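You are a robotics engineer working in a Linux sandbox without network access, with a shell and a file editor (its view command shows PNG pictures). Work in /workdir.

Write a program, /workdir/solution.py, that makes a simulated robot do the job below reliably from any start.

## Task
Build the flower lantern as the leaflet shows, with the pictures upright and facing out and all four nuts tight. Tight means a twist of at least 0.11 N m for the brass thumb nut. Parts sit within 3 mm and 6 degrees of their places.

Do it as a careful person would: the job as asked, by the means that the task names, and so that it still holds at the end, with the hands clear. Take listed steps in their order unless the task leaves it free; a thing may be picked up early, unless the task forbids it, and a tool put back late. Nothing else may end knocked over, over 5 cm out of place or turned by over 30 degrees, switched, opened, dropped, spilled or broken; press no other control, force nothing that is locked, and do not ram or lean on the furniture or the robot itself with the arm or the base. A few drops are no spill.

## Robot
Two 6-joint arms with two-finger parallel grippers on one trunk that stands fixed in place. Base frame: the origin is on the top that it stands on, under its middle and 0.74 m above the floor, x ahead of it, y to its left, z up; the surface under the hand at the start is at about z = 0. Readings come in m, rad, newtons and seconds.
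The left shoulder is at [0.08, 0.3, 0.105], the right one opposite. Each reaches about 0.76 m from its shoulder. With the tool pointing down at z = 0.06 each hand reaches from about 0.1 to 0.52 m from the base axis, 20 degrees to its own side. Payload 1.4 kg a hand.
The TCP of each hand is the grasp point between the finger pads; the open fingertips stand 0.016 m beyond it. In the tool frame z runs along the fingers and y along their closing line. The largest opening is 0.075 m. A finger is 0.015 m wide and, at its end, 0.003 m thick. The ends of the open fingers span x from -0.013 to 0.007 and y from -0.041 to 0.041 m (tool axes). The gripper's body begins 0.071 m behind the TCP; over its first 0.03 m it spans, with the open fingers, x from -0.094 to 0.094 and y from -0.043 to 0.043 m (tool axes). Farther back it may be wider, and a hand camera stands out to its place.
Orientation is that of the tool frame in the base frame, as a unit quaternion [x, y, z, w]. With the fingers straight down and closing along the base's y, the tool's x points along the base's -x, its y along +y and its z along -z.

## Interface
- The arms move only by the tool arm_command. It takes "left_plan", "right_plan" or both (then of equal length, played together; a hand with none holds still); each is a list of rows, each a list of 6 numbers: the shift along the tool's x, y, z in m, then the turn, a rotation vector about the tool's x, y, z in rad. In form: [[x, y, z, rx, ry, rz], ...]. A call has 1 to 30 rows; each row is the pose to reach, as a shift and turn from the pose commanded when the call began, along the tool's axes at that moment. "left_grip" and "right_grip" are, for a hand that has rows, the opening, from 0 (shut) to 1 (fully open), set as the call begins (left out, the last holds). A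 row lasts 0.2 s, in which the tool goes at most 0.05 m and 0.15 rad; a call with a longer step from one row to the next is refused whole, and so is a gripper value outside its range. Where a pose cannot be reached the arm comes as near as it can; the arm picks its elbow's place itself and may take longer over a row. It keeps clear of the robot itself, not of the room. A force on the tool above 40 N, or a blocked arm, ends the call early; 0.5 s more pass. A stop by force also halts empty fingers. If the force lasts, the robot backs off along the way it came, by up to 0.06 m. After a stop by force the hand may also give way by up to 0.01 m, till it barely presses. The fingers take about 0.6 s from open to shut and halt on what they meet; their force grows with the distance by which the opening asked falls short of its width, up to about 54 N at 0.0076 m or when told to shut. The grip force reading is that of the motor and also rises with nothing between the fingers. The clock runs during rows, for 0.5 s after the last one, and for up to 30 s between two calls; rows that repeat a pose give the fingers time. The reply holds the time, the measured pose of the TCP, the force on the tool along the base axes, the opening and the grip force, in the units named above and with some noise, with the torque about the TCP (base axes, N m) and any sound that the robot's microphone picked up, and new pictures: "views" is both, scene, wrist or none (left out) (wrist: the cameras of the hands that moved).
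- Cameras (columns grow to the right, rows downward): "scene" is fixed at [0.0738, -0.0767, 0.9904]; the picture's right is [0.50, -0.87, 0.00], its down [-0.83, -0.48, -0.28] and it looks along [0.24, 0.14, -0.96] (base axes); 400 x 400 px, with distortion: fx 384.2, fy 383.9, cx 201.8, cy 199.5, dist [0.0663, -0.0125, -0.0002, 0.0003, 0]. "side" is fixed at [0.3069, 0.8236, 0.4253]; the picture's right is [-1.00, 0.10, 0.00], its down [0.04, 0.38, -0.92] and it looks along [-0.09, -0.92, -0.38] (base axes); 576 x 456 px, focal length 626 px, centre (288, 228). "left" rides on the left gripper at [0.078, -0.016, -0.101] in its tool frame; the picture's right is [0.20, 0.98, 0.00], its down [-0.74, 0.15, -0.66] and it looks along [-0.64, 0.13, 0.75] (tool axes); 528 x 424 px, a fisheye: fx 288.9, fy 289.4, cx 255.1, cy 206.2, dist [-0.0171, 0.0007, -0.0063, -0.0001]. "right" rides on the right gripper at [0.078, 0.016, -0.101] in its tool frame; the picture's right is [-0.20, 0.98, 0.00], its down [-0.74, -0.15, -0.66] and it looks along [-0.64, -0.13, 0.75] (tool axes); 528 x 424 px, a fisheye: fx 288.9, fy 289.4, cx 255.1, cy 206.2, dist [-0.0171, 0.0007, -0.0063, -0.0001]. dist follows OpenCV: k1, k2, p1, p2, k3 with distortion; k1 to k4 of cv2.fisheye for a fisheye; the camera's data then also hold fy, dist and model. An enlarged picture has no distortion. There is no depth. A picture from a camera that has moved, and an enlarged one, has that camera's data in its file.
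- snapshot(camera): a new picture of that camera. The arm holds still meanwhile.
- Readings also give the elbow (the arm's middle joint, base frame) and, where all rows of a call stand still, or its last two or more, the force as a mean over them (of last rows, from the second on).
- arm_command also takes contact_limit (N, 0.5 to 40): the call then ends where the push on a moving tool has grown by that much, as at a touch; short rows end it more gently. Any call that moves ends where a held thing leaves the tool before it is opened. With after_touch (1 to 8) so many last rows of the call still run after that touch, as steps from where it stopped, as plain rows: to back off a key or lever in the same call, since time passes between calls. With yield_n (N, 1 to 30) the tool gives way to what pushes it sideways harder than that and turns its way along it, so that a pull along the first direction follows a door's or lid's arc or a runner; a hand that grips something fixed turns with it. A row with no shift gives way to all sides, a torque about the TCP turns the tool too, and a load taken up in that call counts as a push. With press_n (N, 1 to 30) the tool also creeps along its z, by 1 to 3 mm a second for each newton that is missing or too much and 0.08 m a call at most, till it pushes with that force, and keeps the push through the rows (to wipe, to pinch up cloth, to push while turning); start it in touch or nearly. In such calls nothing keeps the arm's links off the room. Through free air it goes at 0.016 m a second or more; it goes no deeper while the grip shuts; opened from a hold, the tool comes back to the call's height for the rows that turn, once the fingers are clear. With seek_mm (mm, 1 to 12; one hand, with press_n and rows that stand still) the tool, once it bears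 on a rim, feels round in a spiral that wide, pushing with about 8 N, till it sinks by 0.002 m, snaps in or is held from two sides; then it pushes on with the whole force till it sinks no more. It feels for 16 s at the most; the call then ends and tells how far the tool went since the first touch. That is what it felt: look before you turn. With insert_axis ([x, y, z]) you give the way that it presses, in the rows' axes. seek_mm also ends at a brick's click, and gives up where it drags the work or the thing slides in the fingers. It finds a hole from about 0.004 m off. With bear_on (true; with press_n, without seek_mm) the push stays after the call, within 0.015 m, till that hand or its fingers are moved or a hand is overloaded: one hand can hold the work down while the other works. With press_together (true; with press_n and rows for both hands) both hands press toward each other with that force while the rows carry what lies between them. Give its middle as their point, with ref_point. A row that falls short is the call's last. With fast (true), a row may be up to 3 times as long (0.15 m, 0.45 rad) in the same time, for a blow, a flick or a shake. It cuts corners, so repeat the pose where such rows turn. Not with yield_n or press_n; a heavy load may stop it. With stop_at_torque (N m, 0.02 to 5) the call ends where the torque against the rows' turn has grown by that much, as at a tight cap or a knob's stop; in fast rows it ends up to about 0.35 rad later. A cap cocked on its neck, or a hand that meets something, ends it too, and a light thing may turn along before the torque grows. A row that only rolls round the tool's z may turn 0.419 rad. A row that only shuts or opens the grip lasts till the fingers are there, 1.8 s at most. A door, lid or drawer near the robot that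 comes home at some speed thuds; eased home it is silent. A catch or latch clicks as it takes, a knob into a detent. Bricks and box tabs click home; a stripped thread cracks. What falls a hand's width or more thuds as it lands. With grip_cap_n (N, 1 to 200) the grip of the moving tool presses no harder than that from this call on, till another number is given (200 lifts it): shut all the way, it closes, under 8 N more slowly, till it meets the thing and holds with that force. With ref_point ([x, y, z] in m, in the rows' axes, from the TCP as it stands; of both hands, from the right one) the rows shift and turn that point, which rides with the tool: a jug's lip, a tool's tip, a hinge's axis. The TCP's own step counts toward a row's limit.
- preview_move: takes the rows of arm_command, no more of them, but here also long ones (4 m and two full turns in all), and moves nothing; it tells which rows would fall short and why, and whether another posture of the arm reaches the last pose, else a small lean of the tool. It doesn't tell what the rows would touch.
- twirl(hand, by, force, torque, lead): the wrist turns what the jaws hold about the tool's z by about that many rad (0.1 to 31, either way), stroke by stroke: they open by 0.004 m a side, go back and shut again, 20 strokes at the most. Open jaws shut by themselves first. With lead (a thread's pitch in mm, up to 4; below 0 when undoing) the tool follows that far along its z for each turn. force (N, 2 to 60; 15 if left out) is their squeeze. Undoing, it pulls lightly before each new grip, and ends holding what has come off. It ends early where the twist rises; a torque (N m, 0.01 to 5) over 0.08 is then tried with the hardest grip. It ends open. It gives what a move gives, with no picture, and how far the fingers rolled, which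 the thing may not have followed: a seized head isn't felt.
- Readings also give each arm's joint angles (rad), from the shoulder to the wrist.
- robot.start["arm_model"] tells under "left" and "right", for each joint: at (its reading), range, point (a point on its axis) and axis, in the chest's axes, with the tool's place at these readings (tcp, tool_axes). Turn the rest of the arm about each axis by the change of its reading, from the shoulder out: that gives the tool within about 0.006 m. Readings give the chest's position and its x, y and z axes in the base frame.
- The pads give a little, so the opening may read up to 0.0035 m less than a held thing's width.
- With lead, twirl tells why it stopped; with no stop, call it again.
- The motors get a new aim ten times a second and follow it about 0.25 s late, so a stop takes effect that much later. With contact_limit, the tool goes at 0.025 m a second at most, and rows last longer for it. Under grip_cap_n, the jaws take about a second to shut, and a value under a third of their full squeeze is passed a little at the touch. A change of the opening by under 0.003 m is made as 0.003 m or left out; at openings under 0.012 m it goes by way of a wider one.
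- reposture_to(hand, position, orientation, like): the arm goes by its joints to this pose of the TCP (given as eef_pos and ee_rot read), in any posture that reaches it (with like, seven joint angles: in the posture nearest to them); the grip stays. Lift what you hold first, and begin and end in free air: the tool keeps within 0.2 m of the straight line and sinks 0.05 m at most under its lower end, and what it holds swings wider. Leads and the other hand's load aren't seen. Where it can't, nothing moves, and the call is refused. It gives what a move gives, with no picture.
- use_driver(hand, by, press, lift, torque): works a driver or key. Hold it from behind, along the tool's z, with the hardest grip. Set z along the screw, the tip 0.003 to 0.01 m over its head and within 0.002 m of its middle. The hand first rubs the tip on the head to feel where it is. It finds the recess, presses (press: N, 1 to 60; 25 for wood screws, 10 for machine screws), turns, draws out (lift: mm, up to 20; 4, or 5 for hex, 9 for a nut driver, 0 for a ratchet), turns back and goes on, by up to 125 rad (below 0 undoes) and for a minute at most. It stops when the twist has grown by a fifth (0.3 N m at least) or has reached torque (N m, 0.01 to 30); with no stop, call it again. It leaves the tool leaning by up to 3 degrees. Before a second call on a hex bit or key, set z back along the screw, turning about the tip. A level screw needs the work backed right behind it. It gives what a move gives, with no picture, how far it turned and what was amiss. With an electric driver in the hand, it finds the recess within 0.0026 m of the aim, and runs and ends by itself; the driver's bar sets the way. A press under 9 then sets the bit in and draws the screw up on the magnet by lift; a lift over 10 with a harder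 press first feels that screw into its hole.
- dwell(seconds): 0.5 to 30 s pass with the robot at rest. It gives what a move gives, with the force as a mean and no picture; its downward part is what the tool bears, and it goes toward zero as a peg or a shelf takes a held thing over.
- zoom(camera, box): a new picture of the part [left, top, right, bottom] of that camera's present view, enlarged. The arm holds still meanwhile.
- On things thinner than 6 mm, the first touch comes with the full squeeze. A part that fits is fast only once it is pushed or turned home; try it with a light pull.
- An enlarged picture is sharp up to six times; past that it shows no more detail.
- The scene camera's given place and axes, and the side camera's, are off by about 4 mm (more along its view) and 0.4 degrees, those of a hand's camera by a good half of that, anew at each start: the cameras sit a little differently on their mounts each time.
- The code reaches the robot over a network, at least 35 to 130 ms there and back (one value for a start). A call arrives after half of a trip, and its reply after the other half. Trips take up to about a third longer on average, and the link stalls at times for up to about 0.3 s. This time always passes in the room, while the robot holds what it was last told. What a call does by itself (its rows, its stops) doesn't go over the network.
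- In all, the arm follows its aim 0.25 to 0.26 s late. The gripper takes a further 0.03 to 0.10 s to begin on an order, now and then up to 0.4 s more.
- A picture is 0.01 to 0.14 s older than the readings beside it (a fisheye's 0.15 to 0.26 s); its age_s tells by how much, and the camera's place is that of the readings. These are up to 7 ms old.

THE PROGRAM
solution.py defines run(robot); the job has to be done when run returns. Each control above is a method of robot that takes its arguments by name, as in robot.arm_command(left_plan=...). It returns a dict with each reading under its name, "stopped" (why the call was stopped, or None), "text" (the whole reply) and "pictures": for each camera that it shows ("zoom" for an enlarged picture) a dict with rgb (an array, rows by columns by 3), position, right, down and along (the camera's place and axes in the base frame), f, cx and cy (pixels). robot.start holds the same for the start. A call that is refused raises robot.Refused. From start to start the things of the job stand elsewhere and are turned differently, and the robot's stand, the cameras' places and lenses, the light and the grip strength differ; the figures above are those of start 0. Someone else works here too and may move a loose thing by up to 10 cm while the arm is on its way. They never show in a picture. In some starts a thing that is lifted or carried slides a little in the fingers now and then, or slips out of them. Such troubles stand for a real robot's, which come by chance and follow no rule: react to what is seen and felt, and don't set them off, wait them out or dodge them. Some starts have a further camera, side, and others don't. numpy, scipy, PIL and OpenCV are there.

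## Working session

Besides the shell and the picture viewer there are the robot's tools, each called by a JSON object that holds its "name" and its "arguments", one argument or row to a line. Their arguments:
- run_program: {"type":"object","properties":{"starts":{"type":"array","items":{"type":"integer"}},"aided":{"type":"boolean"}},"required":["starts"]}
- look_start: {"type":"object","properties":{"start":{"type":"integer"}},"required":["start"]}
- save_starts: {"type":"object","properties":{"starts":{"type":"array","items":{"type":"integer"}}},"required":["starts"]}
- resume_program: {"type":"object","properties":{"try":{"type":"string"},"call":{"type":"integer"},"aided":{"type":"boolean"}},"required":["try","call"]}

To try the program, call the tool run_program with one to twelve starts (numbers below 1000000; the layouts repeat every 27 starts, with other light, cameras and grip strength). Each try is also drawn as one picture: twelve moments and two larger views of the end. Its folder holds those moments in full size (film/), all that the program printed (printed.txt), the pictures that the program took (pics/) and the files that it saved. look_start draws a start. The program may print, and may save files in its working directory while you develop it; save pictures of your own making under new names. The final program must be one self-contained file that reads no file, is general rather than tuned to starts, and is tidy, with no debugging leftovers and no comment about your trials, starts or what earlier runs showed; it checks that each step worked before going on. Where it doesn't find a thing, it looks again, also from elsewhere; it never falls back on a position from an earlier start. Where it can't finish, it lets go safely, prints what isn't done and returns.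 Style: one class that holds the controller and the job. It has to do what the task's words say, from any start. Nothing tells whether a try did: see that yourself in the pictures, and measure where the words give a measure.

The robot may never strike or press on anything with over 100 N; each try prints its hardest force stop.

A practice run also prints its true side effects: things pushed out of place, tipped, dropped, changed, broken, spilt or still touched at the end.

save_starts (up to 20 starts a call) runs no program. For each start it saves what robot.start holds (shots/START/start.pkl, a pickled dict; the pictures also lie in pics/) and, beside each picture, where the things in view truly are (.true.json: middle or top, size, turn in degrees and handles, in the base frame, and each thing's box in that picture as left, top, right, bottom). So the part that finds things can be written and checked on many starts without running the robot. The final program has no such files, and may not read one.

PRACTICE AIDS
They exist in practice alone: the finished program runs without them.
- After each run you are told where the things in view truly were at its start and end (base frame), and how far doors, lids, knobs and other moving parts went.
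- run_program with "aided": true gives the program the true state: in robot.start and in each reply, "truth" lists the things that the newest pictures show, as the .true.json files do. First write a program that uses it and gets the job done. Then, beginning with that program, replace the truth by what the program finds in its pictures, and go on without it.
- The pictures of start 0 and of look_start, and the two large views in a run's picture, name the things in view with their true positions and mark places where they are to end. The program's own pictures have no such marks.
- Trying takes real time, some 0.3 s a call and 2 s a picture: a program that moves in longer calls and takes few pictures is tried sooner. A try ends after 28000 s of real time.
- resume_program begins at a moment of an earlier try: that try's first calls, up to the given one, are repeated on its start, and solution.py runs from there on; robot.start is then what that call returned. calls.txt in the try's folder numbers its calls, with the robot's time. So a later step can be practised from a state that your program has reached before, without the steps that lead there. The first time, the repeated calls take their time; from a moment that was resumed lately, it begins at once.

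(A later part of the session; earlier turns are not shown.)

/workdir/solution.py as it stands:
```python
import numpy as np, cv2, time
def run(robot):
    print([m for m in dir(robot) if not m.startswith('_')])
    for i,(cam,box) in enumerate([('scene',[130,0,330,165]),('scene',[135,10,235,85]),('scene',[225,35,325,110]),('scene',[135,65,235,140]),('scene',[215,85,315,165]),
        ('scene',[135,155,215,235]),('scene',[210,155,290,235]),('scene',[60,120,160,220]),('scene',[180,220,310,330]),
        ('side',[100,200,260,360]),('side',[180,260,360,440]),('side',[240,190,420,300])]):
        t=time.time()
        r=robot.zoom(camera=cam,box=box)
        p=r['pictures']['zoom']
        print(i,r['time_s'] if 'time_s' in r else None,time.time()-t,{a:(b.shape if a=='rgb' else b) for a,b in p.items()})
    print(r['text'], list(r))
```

View /workdir/m.png

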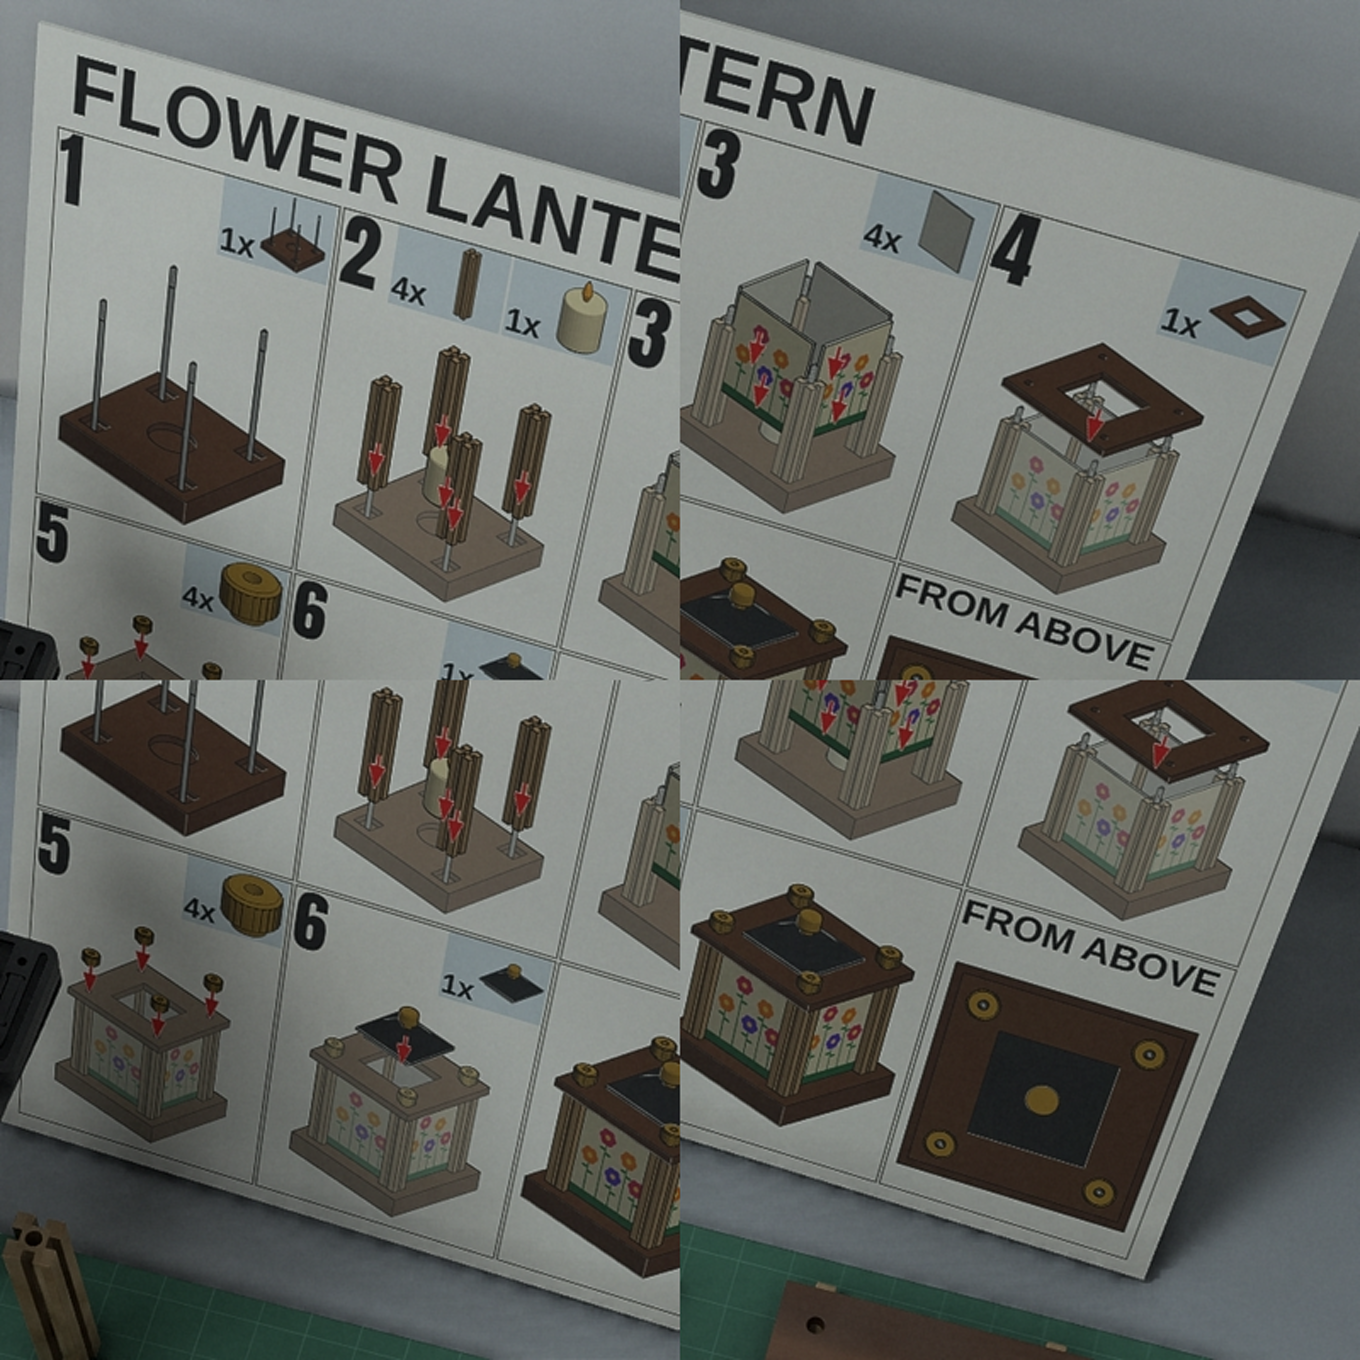

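View /workdir/m2.png

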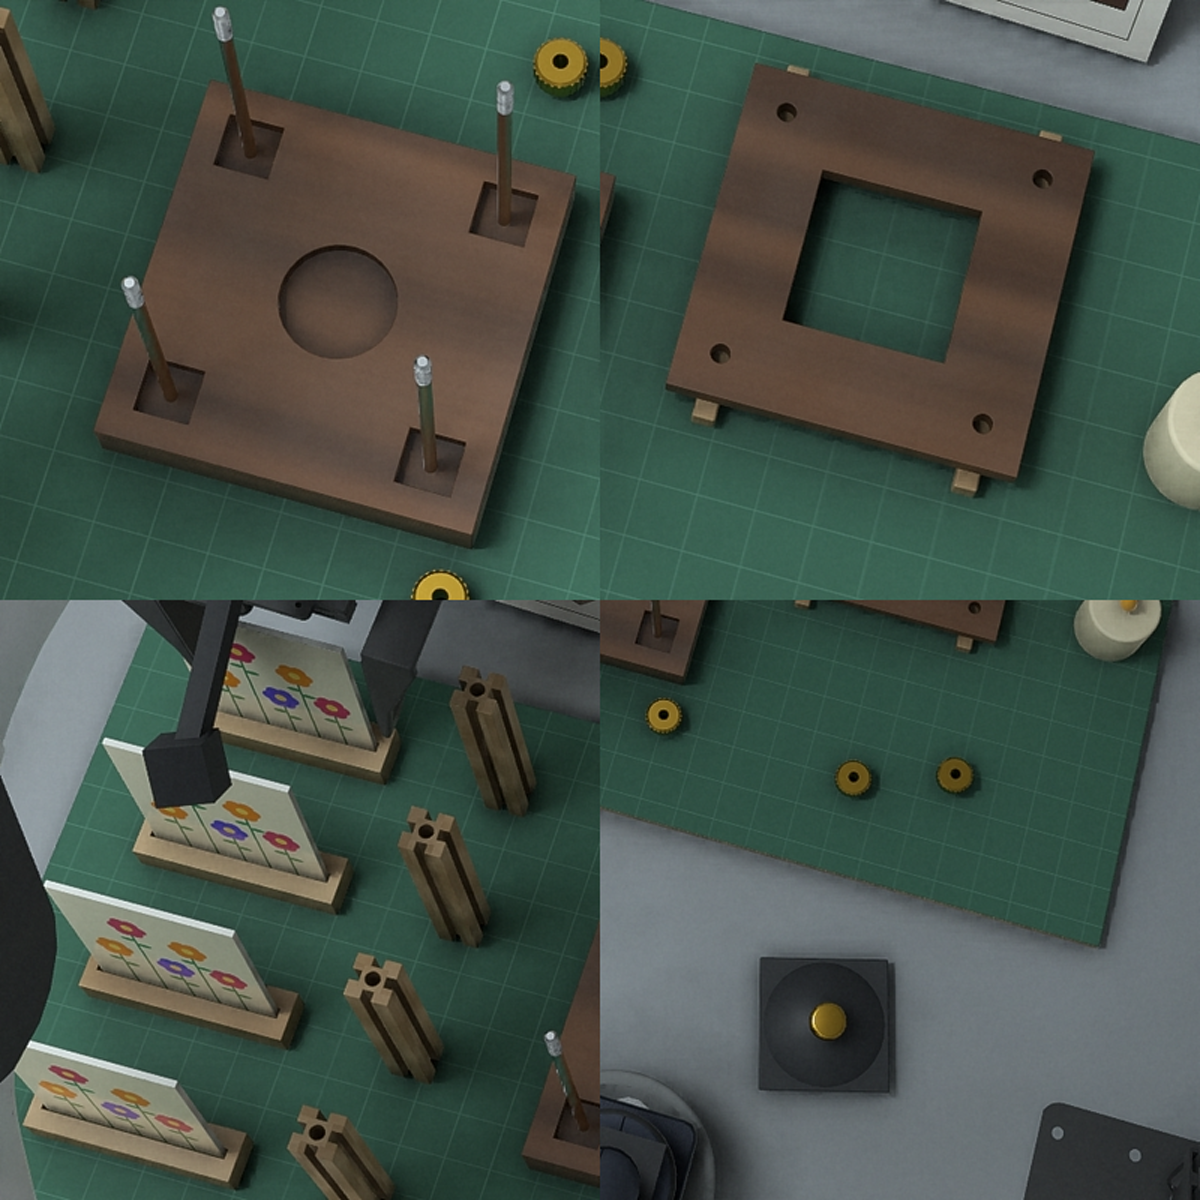

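View /workdir/m3.png

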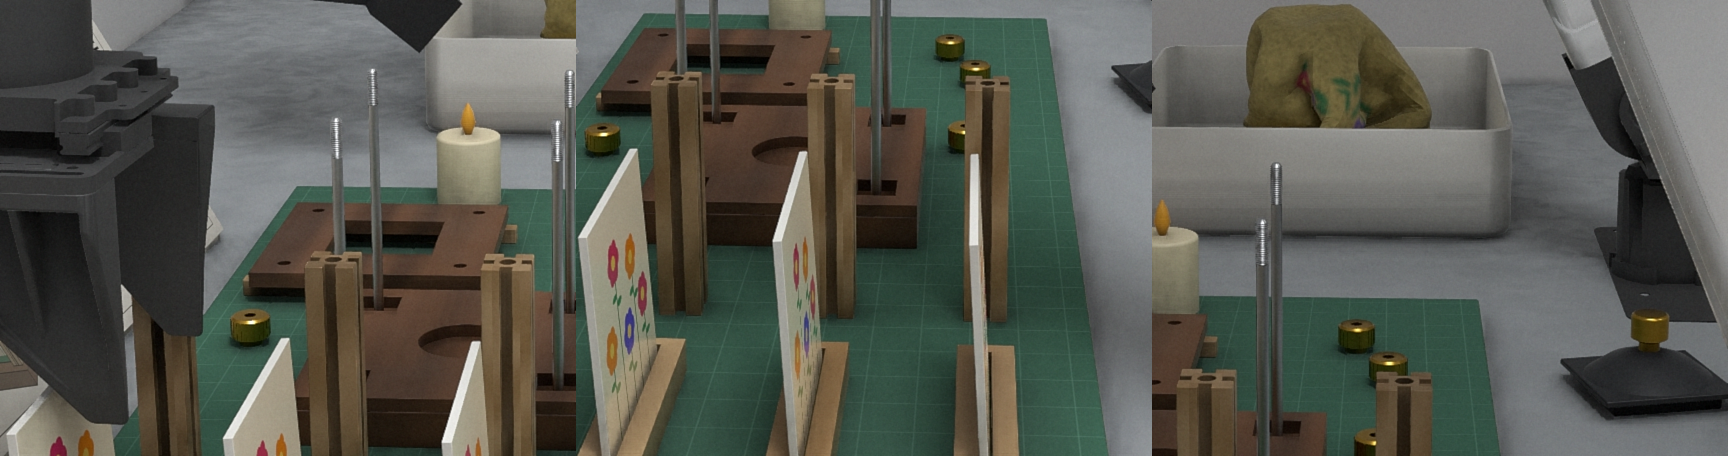

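```bash
mkdir -p /workdir/dev; cd /workdir/dev; cat > kin.py <<'E'
import numpy as np
from scipy.spatial.transform import Rotation as Rot
SIDE={'left':1.0,'right':-1.0}
LO=np.array([-2.583,-1.5359,0.0349,-1.5359,0.0349,-2.0595]); HI=np.array([3.019,2.0595,3.0543,1.5359,3.1067,2.0595])
L1,L2,BEND,L4,L5,OFF=0.264,np.hypot(.245,.06),np.arctan2(.06,.245),0.074,0.1662,0.044
def rot(v): return Rot.from_rotvec(v).as_matrix()
def Rx(a): return rot([a,0,0])
def Ry(a): return rot([0,a,0])
def Rz(a): return rot([0,0,a])
def pose(R,p):
    T=np.eye(4);T[:3,:3]=R;T[:3,3]=p;return T
def fk(hand,q,all=False):
    s=SIDE[hand]
    R=Rz(-s*q[0]); p=np.array([.06,.3*s,.105])+R@[.02,0,0]; P=[p]
    p=p+R@Ry(q[1])@[0,0,L1]; P.append(p)
    p=p+R@Ry(q[1]+q[2]-BEND)@[0,0,L2]; P.append(p)
    R=R@Ry(q[1]+q[2]+q[3]); p=p+R@[0,0,L4]; P.append(p)
    R=R@Rx(-s*(q[4]-np.pi/2))@Rz(-s*q[5])
    T=pose(R,p+R@[OFF,0,L5])
    return (T,P) if all else T
def ik(hand,T):
    s=SIDE[hand]; R=T[:3,:3]
    w=T[:3,3]-R@[OFF,0,L5]-[.06,.3*s,.105]
    a=np.arctan2(w[1],w[0]); M=Rz(-a)@R; z=M[:,2]
    pitch=np.arctan2(z[0],z[2])%(2*np.pi); b=-np.arcsin(np.clip(z[1],-1,1))
    N=Rx(-b)@Ry(-pitch)@M; c=np.arctan2(N[1,0],N[0,0])
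    r=np.hypot(w[0],w[1])-.02-L4*np.sin(pitch); h=w[2]-L4*np.cos(pitch)
    k=(r*r+h*h-L1*L1-L2*L2)/(2*L1*L2)
    if abs(k)>1: return None
    e=np.arccos(k); q2=np.arctan2(r,h)-np.arctan2(L2*np.sin(e),L1+L2*np.cos(e)); q3=e+BEND
    return np.array([-s*a,q2,q3,pitch-q2-q3,np.pi/2-s*b,-s*c])
def margin(q): return -9 if q is None else min((q-LO).min(),(HI-q).min())
def tool(p,az,tilt):
    "az: heading of the tool's -x when level; tilt: fingers lean toward the heading"
    return pose(Rz(az)@Ry(np.pi-tilt),p)
if __name__=='__main__':
    import pickle
    for s in (0,6,10):
        d=pickle.load(open(f'../shots/{s}/start.pkl','rb'))
        for h in SIDE:
            m=d['arm_model'][h]; q=np.delete(m['at'],2); T=fk(h,q)
            print(h,np.round(T[:3,3]-[0,0,.105]-m['tcp'],4),np.round(np.abs(T[:3,:3].T-m['tool_axes']).max(),4),np.round(ik(h,T)-q,6))
    for rel in (0,45,90):
      print('heading off radial',rel)
      for tilt in (0,10,20,30,45,60):
        row=[]
        for r in np.arange(.1,.62,.04):
            zs=[z for z in np.arange(0,.5,.002) if margin(ik('left',tool([.06+r,.3,z],np.radians(rel),np.radians(tilt))))>0]
            row.append(f'{max(zs):.3f}' if zs else '  -  ')
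        print(tilt,' '.join(row))
    print('r ',' '.join(f'{r:.3f}' for r in np.arange(.1,.62,.04)))
E
python3 kin.py
```

```text
left [ 0. -0.  0.] 0.0001 [-0. -0.  0. -0.  0.  0.]
right [ 0.     -0.      0.0001] 0.0001 [ 0. -0.  0. -0.  0.  0.]
left [-0.      0.0001  0.0001] 0.0002 [-0. -0.  0. -0.  0. -0.]
right [-0.      0.      0.0001] 0.0001 [-0. -0.  0. -0.  0. -0.]
left [-0.      0.0001  0.    ] 0.0001 [ 0. -0.  0. -0.  0.  0.]
right [0.     0.     0.0001] 0.0002 [ 0. -0.  0.  0.  0. -0.]
heading off radial 0
0 0.148 0.166 0.176 0.180 0.176 0.168 0.152 0.128 0.090 0.032   -     -     -  
10 0.168 0.192 0.208 0.216 0.218 0.214 0.202 0.184 0.158 0.116 0.046   -     -  
20 0.194 0.222 0.242 0.254 0.260 0.258 0.252 0.238 0.216 0.184 0.134 0.056   -  
30 0.226 0.260 0.282 0.296 0.304 0.306 0.302 0.290 0.272 0.244 0.202 0.148 0.068
45 0.290 0.326 0.350 0.366 0.376 0.378 0.374 0.364 0.348 0.322 0.290 0.252 0.202
60   -   0.406 0.428 0.442 0.448 0.448 0.444 0.432 0.416 0.396 0.370 0.340 0.302
heading off radial 45
0 0.144 0.162 0.174 0.178 0.178 0.170 0.158 0.136 0.104 0.054   -     -     -  
10 0.156 0.180 0.194 0.204 0.206 0.202 0.192 0.176 0.150 0.110 0.046   -     -  
20 0.162 0.194 0.214 0.228 0.234 0.234 0.226 0.214 0.192 0.160 0.110 0.020   -  
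30 0.146 0.198 0.230 0.250 0.260 0.264 0.260 0.250 0.232 0.206 0.164 0.098   -  
45 0.070 0.168 0.236 0.276 0.300 0.312 0.314 0.308 0.296 0.272 0.236 0.186 0.120
60   -   0.096 0.202 0.290 0.342 0.366 0.376 0.374 0.362 0.338 0.308 0.268 0.218
heading off radial 90
0 0.126 0.150 0.166 0.176 0.180 0.176 0.168 0.152 0.128 0.094 0.036   -     -  
10 0.122 0.146 0.162 0.172 0.176 0.174 0.166 0.150 0.126 0.092 0.036   -     -  
20 0.104 0.132 0.152 0.164 0.168 0.168 0.160 0.144 0.122 0.086 0.030   -     -  
30 0.080 0.112 0.134 0.148 0.156 0.156 0.148 0.136 0.112 0.078 0.020   -     -  
45   -     -     -     -   0.122 0.124 0.120 0.108 0.086 0.050   -     -     -  
60   -     -     -     -     -     -     -     -     -     -     -     -     -  
r  0.100 0.140 0.180 0.220 0.260 0.300 0.340 0.380 0.420 0.460 0.500 0.540 0.580
```

```bash
cd /workdir/dev; cat > basic.py <<'E'
import pickle,time
class Bot:
    def __init__(s,robot):
        s.r=robot; s.last=dict(robot.start); s.log=[]; s.cmd={h:s.meas(h) for h in SIDE}; s.n=0
    def q(s,h): return np.delete(s.last[h+'_joint angles'],2)
    def meas(s,h): return pose(Rot.from_quat(s.last[h+'_ee_rot']).as_matrix(),s.last[h+'_eef_pos'])
    def call(s,name,tag='',**k):
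        t=time.time(); r=getattr(s.r,name)(**k); s.n+=1
        s.last.update(r)
        s.log.append(dict(n=s.n,name=name,tag=tag,cmd={h:c.copy() for h,c in s.cmd.items()},dt=time.time()-t,k={a:b for a,b in k.items() if 'plan' not in a},
            r={a:(b if a!='pictures' else {c:{x:y for x,y in p.items() if x!='rgb'} for c,p in b.items()}) for a,b in s.last.items() if a!='arm_model'}))
        return r
    def repo(s,h,T):
        s.cmd[h]=T.copy()
        return s.call('reposture_to',hand=h,position=T[:3,3].tolist(),orientation=Rot.from_matrix(T[:3,:3]).as_quat().tolist())
    def go(s,h,T,step=.03,hold=0,grip=None,tag='',**k):
        D=np.linalg.inv(s.cmd[h])@T; v=np.r_[D[:3,3],Rot.from_matrix(D[:3,:3]).as_rotvec()]
        n=int(max(1,np.ceil(np.linalg.norm(v[:3])/step),np.ceil(np.linalg.norm(v[3:])/.12)))
        rows=[(v*(i+1)/n).tolist() for i in range(n)]+[v.tolist()]*hold
        s.cmd[h]=T.copy(); k[h+'_plan']=rows
        if grip is not None: k[h+'_grip']=grip
        return s.call('arm_command',tag=tag,**k)
    def save(s): pickle.dump(s.log,open('log.pkl','wb'))
E
cat > e1.py <<'E'
import os
def run(robot):
    print(os.getcwd(),os.listdir('.'),os.path.exists('/workdir/dev/kin.py'),os.cpu_count())
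    b=Bot(robot); D=np.radians
    T=b.cmd['left'].copy(); T[2,3]+=.03; b.go('left',T)
    r=b.repo('left',tool([.33,.3,.22],0,D(25))); print(r['text'])
    r=b.repo('right',tool([.30,-.2,.22],D(25),D(25)))
    for h in SIDE:
        T0=b.cmd[h].copy()
        for ax in range(3):
            for d in [2,4,6,8,10,12,14,16,14,12,10,8,6,4,2,0,-2,-4,-6,-8,0]:
                T=T0.copy(); T[ax,3]+=d/1000; b.go(h,T,tag=f'{h} {ax} {d}')
        r=b.call('dwell',seconds=2);r=b.call('dwell',seconds=10)
    print(r['text'])
    for p,az,t in [([.25,.16,.2],-30,20),([.22,.25,.2],0,25),([.2,.22,.17],0,15)]:
        r=b.go('left',tool(p,D(az),D(t)),hold=2,views='both')
        for box in ([130,30,390,240],[200,100,330,205]): r=b.call('zoom',camera='left',box=box)
    print(r['text'])
    for p,az,t in [([.3,-.03,.2],45,20),([.24,-.1,.08],30,10),([.35,-.06,.13],30,0)]:
        r=b.go('right',tool(p,D(az),D(t)),hold=2,views='both')
        for box in ([130,30,390,240],[200,100,330,205]): r=b.call('zoom',camera='right',box=box)
    print(robot.preview_move(left_plan=[[0,0,-.2,0,0,0]]))
    b.save()
E
cat > mk.sh <<'E'
#!/bin/bash
cd /workdir/dev; (sed '/^if __name__/,$d' kin.py; cat basic.py $@) > ../solution.py
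E
chmod +x mk.sh; ./mk.sh e1.py
```

```text
(no output)
```

{"name": "run_program", "arguments": {
  "starts": [3]
}}

```text
start 3: the program ran to its end; ended at 145 s after 152 calls; force stops 0; side effects: none; picture: runs/004_start3/film.png
truly, at the start (base frame, m): lantern base middle [0.315, 0.1, 0.077], turned -90.0 degrees; battery candle middle [0.344, -0.179, 0.04], turned -77.0 degrees; grooved corner post middle [0.219, 0.225, 0.06], turned -90.0 degrees; grooved corner post middle [0.283, 0.225, 0.06], turned -90.0 degrees; grooved corner post middle [0.347, 0.225, 0.06], turned -90.0 degrees; grooved corner post middle [0.411, 0.225, 0.06], turned -90.0 degrees; flower panel middle [0.222, 0.325, 0.056], turned -90.0 degrees; flower panel middle [0.286, 0.325, 0.056], turned -90.0 degrees; flower panel middle [0.35, 0.325, 0.056], turned -90.0 degrees; flower panel middle [0.414, 0.325, 0.056], turned -90.0 degrees; lantern top frame middle [0.375, -0.06, 0.022], turned -90.0 degrees; lantern roof middle [0.099, -0.082, 0.021], turned -75.0 degrees; brass thumb nut middle [0.422, 0.052, 0.016], turned -63.0 degrees; brass thumb nut middle [0.24, -0.116, 0.016], turned 104.0 degrees; brass thumb nut middle [0.229, 0.04, 0.016], turned 89.0 degrees; brass thumb nut middle [0.224, -0.065, 0.016], turned -143.0 degrees
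truly, at the end (base frame, m): lantern base middle [0.315, 0.1, 0.077], turned -90.0 degrees; battery candle middle [0.344, -0.179, 0.04], turned -77.0 degrees; grooved corner post middle [0.219, 0.225, 0.06], turned -90.0 degrees; grooved corner post middle [0.283, 0.225, 0.06], turned -90.0 degrees; grooved corner post middle [0.347, 0.225, 0.06], turned -90.0 degrees; grooved corner post middle [0.411, 0.225, 0.06], turned -90.0 degrees; flower panel middle [0.222, 0.325, 0.056], turned -90.0 degrees; flower panel middle [0.286, 0.325, 0.056], turned -90.0 degrees; flower panel middle [0.35, 0.325, 0.056], turned -90.0 degrees; flower panel middle [0.414, 0.325, 0.056], turned -90.0 degrees; lantern top frame middle [0.375, -0.06, 0.022], turned -90.0 degrees; lantern roof middle [0.099, -0.082, 0.021], turned -75.0 degrees; brass thumb nut middle [0.422, 0.052, 0.016], turned -63.0 degrees; brass thumb nut middle [0.24, -0.116, 0.016], turned 104.0 degrees; brass thumb nut middle [0.229, 0.04, 0.016], turned 89.0 degrees; brass thumb nut middle [0.224, -0.065, 0.016], turned -143.0 degrees
/workdir/runs/004_start3 ['.link', 'solution.py', 'printed.txt', 'pics'] True 2
time_s: 2.0
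left_eef_pos: [0.3304, 0.2981, 0.2218]
left_ee_rot: [0.001, 0.976, -0.001, 0.219]
left_contact_force: [0.7, -0.6, 1.1]
left_torque: [-0.04, 0.03, -0.02]
left_opening: 0.075
left_finger_force: 0.1
left_joint angles: [0.007, -0.178, 0.0, 1.611, 1.267, 1.571, 0.005]
left_elbow: [0.0331, 0.2998, 0.365]
right_eef_pos: [0.3971, -0.2967, 0.1181]
right_ee_rot: [0.001, 1.0, 0.003, -0.018]
right_contact_force: [0.2, -0.4, 0.2]
right_torque: [0.0, 0.01, -0.01]
right_opening: 0.075
right_finger_force: 0.1
right_joint angles: [0.007, 0.464, 0.0, 1.285, 1.429, 1.566, 0.009]
right_elbow: [0.1979, -0.299, 0.341]
chest position: [0.0, -0.0001, 0.1049]
chest axes: [[1.0, 0.0001, 0.0], [-0.0001, 1.0, 0.0], [0.0, 0.0, 1.0]]
time_s: 131.2
left_eef_pos: [0.3301, 0.3009, 0.2206]
left_ee_rot: [0.0, 0.976, 0.001, 0.219]
left_contact_force: [-0.2, -1.1, 0.5]
left_mean force: [-0.24, -0.13, -0.17]
left_torque: [-0.01, -0.02, 0.02]
left_opening: 0.075
left_finger_force: 0.2
left_joint angles: [-0.002, -0.182, 0.0, 1.62, 1.262, 1.573, -0.002]
left_elbow: [0.0321, 0.3, 0.3649]
right_eef_pos: [0.3, -0.1996, 0.2203]
right_ee_rot: [-0.212, 0.953, 0.048, 0.211]
right_contact_force: [-0.4, -1.4, 0.4]
right_mean force: [-0.41, -0.44, -0.76]
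right_torque: [0.01, -0.01, 0.0]
right_opening: 0.075
right_finger_force: 0.1
right_joint angles: [0.387, -0.213, 0.0, 1.644, 1.274, 1.546, -0.045]
right_elbow: [0.027, -0.314, 0.3631]
chest position: [0.0, -0.0001, 0.1049]
chest axes: [[1.0, 0.0, 0.0], [0.0, 1.0, 0.0], [0.0, 0.0, 1.0]]
3.79 times; it has an f, cx and cy of its own
{'stopped': None, 'text': 'left hand would fall short: row 1 (row 1: joint 4 at its end (1 is at the shoulder); short by 0.165 m and 0.0 rad; no clear posture reaches the last pose from here)', 'left hand would fall short': 'row 1 (row 1: joint 4 at its end (1 is at the shoulder); short by 0.165 m and 0.0 rad; no clear posture reaches the last pose from here)', 'pictures': {}}
```

```bash
cd /workdir/dev; python3 -c "
from kin import *
import pickle
np.set_printoptions(precision=1,suppress=True,linewidth=200)
L=pickle.load(open('../runs/004_start3/log.pkl','rb'))
for e in L[:66]:
    if e['tag'].startswith('left'):
        r=e['r'];qc=ik('left',e['cmd']['left']);q=np.delete(r['left_joint angles'],2)
        print(e['tag'].ljust(10),(np.array(r['left_eef_pos'])-e['cmd']['left'][:3,3])*1000,(q-qc)*1000,r['left_contact_force'],round(e['dt'],2))
print([(e['name'][:4],round(e['dt'],1)) for e in L[-22:]])
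"; ls ../runs/004_start3/pics | grep png | tr '\n' ' '
```

```text
left 0 2   [-0.5 -1.2 -0.1] [ 3.   1.7 -3.   5.1  0.2  3. ] [-1.2, 0.3, -1.8] 0.48
left 0 4   [-1.5 -2.1  0.3] [ 7.  -0.5 -0.1  6.4  2.2  3. ] [-2.0, -0.1, -2.9] 0.49
left 0 6   [-2.4 -0.8 -0.6] [ 2.  -4.8  3.8  7.7 -1.8  2. ] [1.3, -1.1, 1.0] 0.47
left 0 8   [-3.1 -0.9 -0.4] [ 2.  -6.   4.8  6.9  0.2  2. ] [0.2, 0.2, 1.6] 0.57
left 0 10  [-3.4 -0.9 -0.8] [ 2.  -6.3  4.9  8.1  0.2  2. ] [-0.5, -0.5, -1.0] 0.47
left 0 12  [-2.6 -0.7 -1.1] [ 2.  -5.5  6.   6.2  0.2  2. ] [-0.4, -0.8, -1.4] 0.49
left 0 14  [-2.8 -1.5 -1.2] [ 5.  -5.8  7.2  5.3  0.2  2. ] [-1.2, 0.4, -2.8] 0.5
left 0 16  [-2.2 -0.8 -1. ] [ 2.  -4.1  6.5  4.3  0.2  2. ] [-2.0, -0.2, -0.8] 0.5
left 0 14  [-0.5 -0.5 -1. ] [2.  3.2 0.2 3.3 0.2 0. ] [1.3, -1.0, 0.8] 0.47
left 0 12  [ 0.5 -0.8 -0.2] [ 2.   3.5 -2.   2.2  0.2  2. ] [0.0, -0.2, 0.3] 0.48
left 0 10  [ 0.8 -0.9 -0.2] [ 2.   3.7 -3.1  1.1  0.2  2. ] [-0.2, -1.0, 0.5] 0.59
left 0 8   [ 0.6 -0.4 -0.5] [ 0.   2.  -1.2 -2.1 -1.8  0. ] [2.7, -0.8, 2.4] 0.49
left 0 6   [ 0.8 -0.6  0.1] [ 2.   1.2 -1.2 -1.3  0.2  0. ] [0.5, -0.4, -0.3] 0.47
left 0 4   [ 0.8 -0.2  0.3] [ 0.  -0.5 -0.1 -2.6 -1.8  0. ] [-0.3, -0.8, 0.3] 0.46
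left 0 2   [ 1.1 -0.5 -0.5] [ 2.   1.7  2.  -5.9  0.2  0. ] [-0.5, 0.7, 1.5] 0.47
left 0 0   [ 1.4 -0.2  0.5] [ 0.   1.9 -1.8 -3.3 -1.8  0. ] [1.7, -0.2, 1.6] 0.48
left 0 -2  [ 1.4 -0.5 -0.7] [ 2.   3.1 -0.5 -4.8  0.2  0. ] [1.0, 0.2, 0.9] 0.48
left 0 -4  [ 1.6 -0.3 -0.2] [ 2.   2.2  0.8 -6.3 -1.8  0. ] [0.4, 0.7, 0.9] 0.58
left 0 -6  [ 2.8 -0.8  0.2] [ 2.   5.4 -2.8 -5.9  0.2  0. ] [-0.4, 0.4, -0.2] 0.47
left 0 -8  [ 2.5 -0.4  0.6] [ 2.   4.6 -5.3 -4.5  0.2  0. ] [0.6, 0.0, -0.3] 0.49
left 0 0   [-1.3 -0.8 -1.3] [ 3.  -2.1  5.2  1.7  0.2  0. ] [-1.9, 0.4, -2.2] 0.49
left 1 2   [-1.2 -0.3 -1.4] [ 1.3 -0.2  5.2 -0.3  1.7  0.6] [0.0, 0.5, -0.5] 0.45
left 1 4   [-0.6  0.  -1.1] [ 2.7 -0.3  3.3 -0.4  3.3  1.1] [-0.2, -0.6, -0.4] 0.48
left 1 6   [-0.8  0.5 -1.2] [ 1.  -0.4  3.4 -0.4  3.8 -0.3] [0.0, 0.2, 0.4] 0.46
left 1 8   [-0.7 -0.2 -0.9] [ 2.4 -0.7  3.6 -0.5  5.3  2.2] [-1.3, -0.7, -3.0] 0.56
left 1 10  [-0.4  0.3 -0.9] [ 1.7 -1.   3.9 -0.5  5.8  0.8] [0.2, -1.1, 1.0] 0.48
left 1 12  [-0.4  0.  -1.1] [ 3.  -1.3  4.2 -0.6  5.3  1.4] [0.0, 0.3, -0.5] 0.47
left 1 14  [-0.1 -0.1 -0.7] [ 2.4  0.2  3.6 -0.7  5.9  1.9] [1.5, -0.6, 0.8] 0.47
left 1 16  [-0.2 -0.6 -0.8] [ 5.7 -0.3  2.  -0.9  7.4  4.4] [-0.1, 0.0, -1.0] 0.48
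left 1 14  [ 0.1  0.5 -0.7] [ 0.4  1.2  1.6 -0.7  3.9 -1.1] [0.1, -0.1, -0.9] 0.48
left 1 12  [ 0.1  1.6 -0.8] [-6.   0.7  1.2 -0.6  0.3 -6.6] [0.8, 0.4, -1.5] 0.5
left 1 10  [ 0.2  1.5 -0.8] [-5.3  1.   0.9 -0.5 -3.2 -9.2] [0.4, 0.8, -0.1] 0.6
left 1 8   [ 0.5  0.5 -0.7] [-3.6  1.3  0.6 -0.5 -4.7 -6.8] [0.4, 0.3, -0.4] 0.49
left 1 6   [ 0.5  0.1 -0.7] [-3.   1.6  0.4 -0.4 -5.2 -5.3] [-0.1, 0.3, -0.1] 0.49
left 1 4   [ 0.3 -0.1 -0.6] [-2.3  1.7  0.3 -0.4 -3.7 -3.9] [0.9, 0.9, 1.3] 0.5
left 1 2   [ 0.2  0.  -0.9] [-1.7  1.8  2.2 -0.3 -3.3 -4.4] [0.9, 0.1, 0.6] 0.48
left 1 0   [ 0.2  0.  -0.9] [-2.   1.9  0.2 -0.3 -3.8 -5. ] [-1.3, 0.9, -1.0] 0.48
left 1 -2  [ 0.2 -0.3 -0.5] [-1.3  1.8  2.2 -1.3 -5.3 -4.6] [0.9, 0.8, 0.9] 0.48
left 1 -4  [ 0.2 -0.8 -0.8] [ 0.3  1.7  2.3 -1.4 -3.8 -3.1] [0.7, 0.7, 0.4] 0.59
left 1 -6  [ 0.2 -0.8 -0.8] [ 1.   1.6  2.4 -1.4 -3.4 -1.7] [1.2, 0.2, 0.4] 0.47
left 1 -8  [ 0.1  0.1 -0.5] [-2.4  1.3  2.6 -1.5 -4.9 -6.2] [0.7, 0.2, 0.0] 0.49
left 1 0   [ 0.4 -0.4 -0.6] [ 2.   1.9  2.2 -1.3  3.2  2. ] [-0.4, -1.7, -0.8] 0.49
left 2 2   [ 0.1 -0.3 -1.9] [ 3.  -1.   9.  -6.3  3.2  2. ] [0.2, -0.6, 0.0] 0.47
left 2 4   [ 0.9  0.3 -0.8] [ 0.  -2.9  5.9 -7.3  3.2  0. ] [-1.2, 0.3, -1.9] 0.49
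left 2 6   [ 0.6  0.3 -0.8] [ 2.  -1.8  6.8 -8.3  3.2  0. ] [0.0, -0.3, -0.8] 0.49
left 2 8   [ 0.1 -0.7 -0.8] [ 5.  -2.8  6.9 -5.3  3.2  0. ] [-2.7, 0.4, -3.9] 0.62
left 2 10  [ 0.3  0.4 -0.9] [ 2.  -4.9  8.  -8.4  3.2  0. ] [-1.2, -0.5, -1.9] 0.48
left 2 12  [-0.2 -0.3 -1.4] [ 3.  -4.1 10.3 -6.4  3.2  0. ] [-0.4, 0.6, -3.0] 0.51
left 2 14  [-0.3  0.2 -0.7] [ 2.  -7.3  9.6 -7.6  3.2  0. ] [-0.9, -0.1, -0.3] 0.51
left 2 16  [ 0.2 -0.6 -0.8] [ 3.  -5.6  7.  -6.7  3.2  0. ] [-0.8, -0.3, -1.9] 0.49
left 2 14  [ 0.  -0.4  0.3] [ 3.  -2.3  0.6 -0.6  3.2  0. ] [1.4, -0.5, 1.6] 0.49
left 2 12  [-0.1  0.  -0.4] [2.  0.9 0.3 0.6 3.2 0. ] [0.8, 0.0, 0.5] 0.48
left 2 10  [-0.5  0.4 -0.7] [0.  1.1 1.  1.6 3.2 0. ] [0.8, -0.1, 1.1] 0.58
left 2 8   [ 0.4  0.3 -0.5] [ 0.   4.2 -3.1  2.7  2.2 -2. ] [0.5, 0.1, 0.0] 0.5
left 2 6   [ 0.3  0.  -0.5] [ 2.   3.2 -2.2  2.7  3.2  0. ] [1.6, -0.1, 1.3] 0.49
left 2 4   [0.4 0.  0.3] [ 2.   4.1 -6.1  3.7  3.2  0. ] [0.4, 0.6, 0.7] 0.62
left 2 2   [ 0.3  0.4 -0.4] [ 0.   4.  -3.   2.7  2.2 -2. ] [0.9, -0.6, 0.9] 0.48
left 2 0   [0.5 0.6 0.2] [ 0.   4.9 -6.8  5.7  2.2 -2. ] [0.2, -0.1, 1.3] 0.48
left 2 -2  [0.  0.6 0.2] [ 0.   4.6 -5.5  4.6  2.2 -2. ] [0.5, 0.7, 0.7] 0.48
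left 2 -4  [ 0.1  0.7 -0.4] [ 0.   3.3 -2.1  3.5  2.2 -2. ] [-0.6, -0.1, 0.7] 0.58
left 2 -6  [-0.5  0.5  0.1] [ 0.   3.  -5.7  6.4  2.2 -2. ] [-0.3, -0.6, 0.6] 0.49
left 2 -8  [ 0.2 -0.3  0.4] [ 3.   3.6 -5.2  5.3  3.2  0. ] [1.4, 0.1, 2.0] 0.48
left 2 0   [-0.4  0.7 -0.2] [ 0.  -5.1  5.2 -3.3  2.2 -2. ] [-1.7, -0.8, -1.7] 0.51
[('arm_', 0.5), ('arm_', 0.5), ('dwel', 1.4), ('dwel', 5.9), ('arm_', 2.4), ('zoom', 0.6), ('zoom', 0.6), ('arm_', 1.9), ('zoom', 0.6), ('zoom', 0.5), ('arm_', 1.5), ('zoom', 0.5), ('zoom', 0.5), ('arm_', 2.1), ('zoom', 0.6), ('zoom', 0.5), ('arm_', 2.0), ('zoom', 0.6), ('zoom', 0.6), ('arm_', 1.8), ('zoom', 0.5), ('zoom', 0.6)]
000_left.png 000_right.png 000_scene.png 000_side.png 155_left.png 155_scene.png 156_zoom.png 157_zoom.png 158_left.png 158_scene.png 159_zoom.png 160_zoom.png 161_left.png 161_scene.png 162_zoom.png 163_zoom.png 164_right.png 164_scene.png 165_zoom.png 166_zoom.png 167_right.png 167_scene.png 168_zoom.png 169_zoom.png 170_right.png 170_scene.png 171_zoom.png 172_zoom.png 
```

```bash
cd /workdir/dev; cat > mont.py <<'E'
import sys,cv2,numpy as np,glob
def mont(ims,cols,out='/workdir/m.png',scale=1,labels=None):
    h=max(i.shape[0] for i in ims);w=max(i.shape[1] for i in ims)
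    rows=(len(ims)+cols-1)//cols; M=np.zeros((rows*h,cols*w,3),np.uint8)
    for k,i in enumerate(ims):
        y,x=k//cols*h,k%cols*w; M[y:y+i.shape[0],x:x+i.shape[1]]=i
        if labels: cv2.putText(M,str(labels[k]),(x+3,y+16),0,.55,(255,255,0),2)
    if scale!=1: M=cv2.resize(M,None,fx=scale,fy=scale,interpolation=cv2.INTER_AREA if scale<1 else cv2.INTER_CUBIC)
    cv2.imwrite(out,M)
if __name__=='__main__':
    d=sys.argv[1]; cols=int(sys.argv[2]); sc=float(sys.argv[3])
    fs=[f for p in sys.argv[4:] for f in sorted(glob.glob(f'/workdir/runs/{d}*/{p if "/" in p else "pics/"+p}*.png'))]
    mont([cv2.imread(f) for f in fs],cols,scale=sc,labels=[f.split('/')[-1][:-4] for f in fs])
E
python3 mont.py 004 3 1 155_l 156 157 158_l 159 160 161_l 162 163; cp ../m.png ../m2.png; python3 mont.py 004 3 1 164_r 165 166 167_r 168 169 170_r 171 172; cat ../runs/004_start3/pics/16[56]_zoom.json ../runs/004_start3/pics/164_right.json
```

```text
{"position": [0.2118, -0.0969, 0.2689], "right": [-0.5554, 0.8289, 0.068], "down": [0.4367, 0.2211, 0.872], "along": [0.7077, 0.5139, -0.4848], "f": 461.8, "cx": 251.8, "cy": 414.2, "age_s": 0.204}{"position": [0.2118, -0.0969, 0.2689], "right": [-0.5554, 0.8288, 0.068], "down": [0.4367, 0.2211, 0.872], "along": [0.7077, 0.514, -0.4848], "f": 1094.2, "cx": 221.9, "cy": 482.4, "age_s": 0.214}{"position": [0.2118, -0.0969, 0.2689], "right": [-0.5554, 0.8289, 0.068], "down": [0.4367, 0.2211, 0.872], "along": [0.7077, 0.5139, -0.4848], "f": 288.9, "cx": 255.1, "cy": 206.2, "fy": 289.4, "dist": [-0.0171, 0.0007, -0.0063, -0.0001], "model": "fisheye", "age_s": 0.218}
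```

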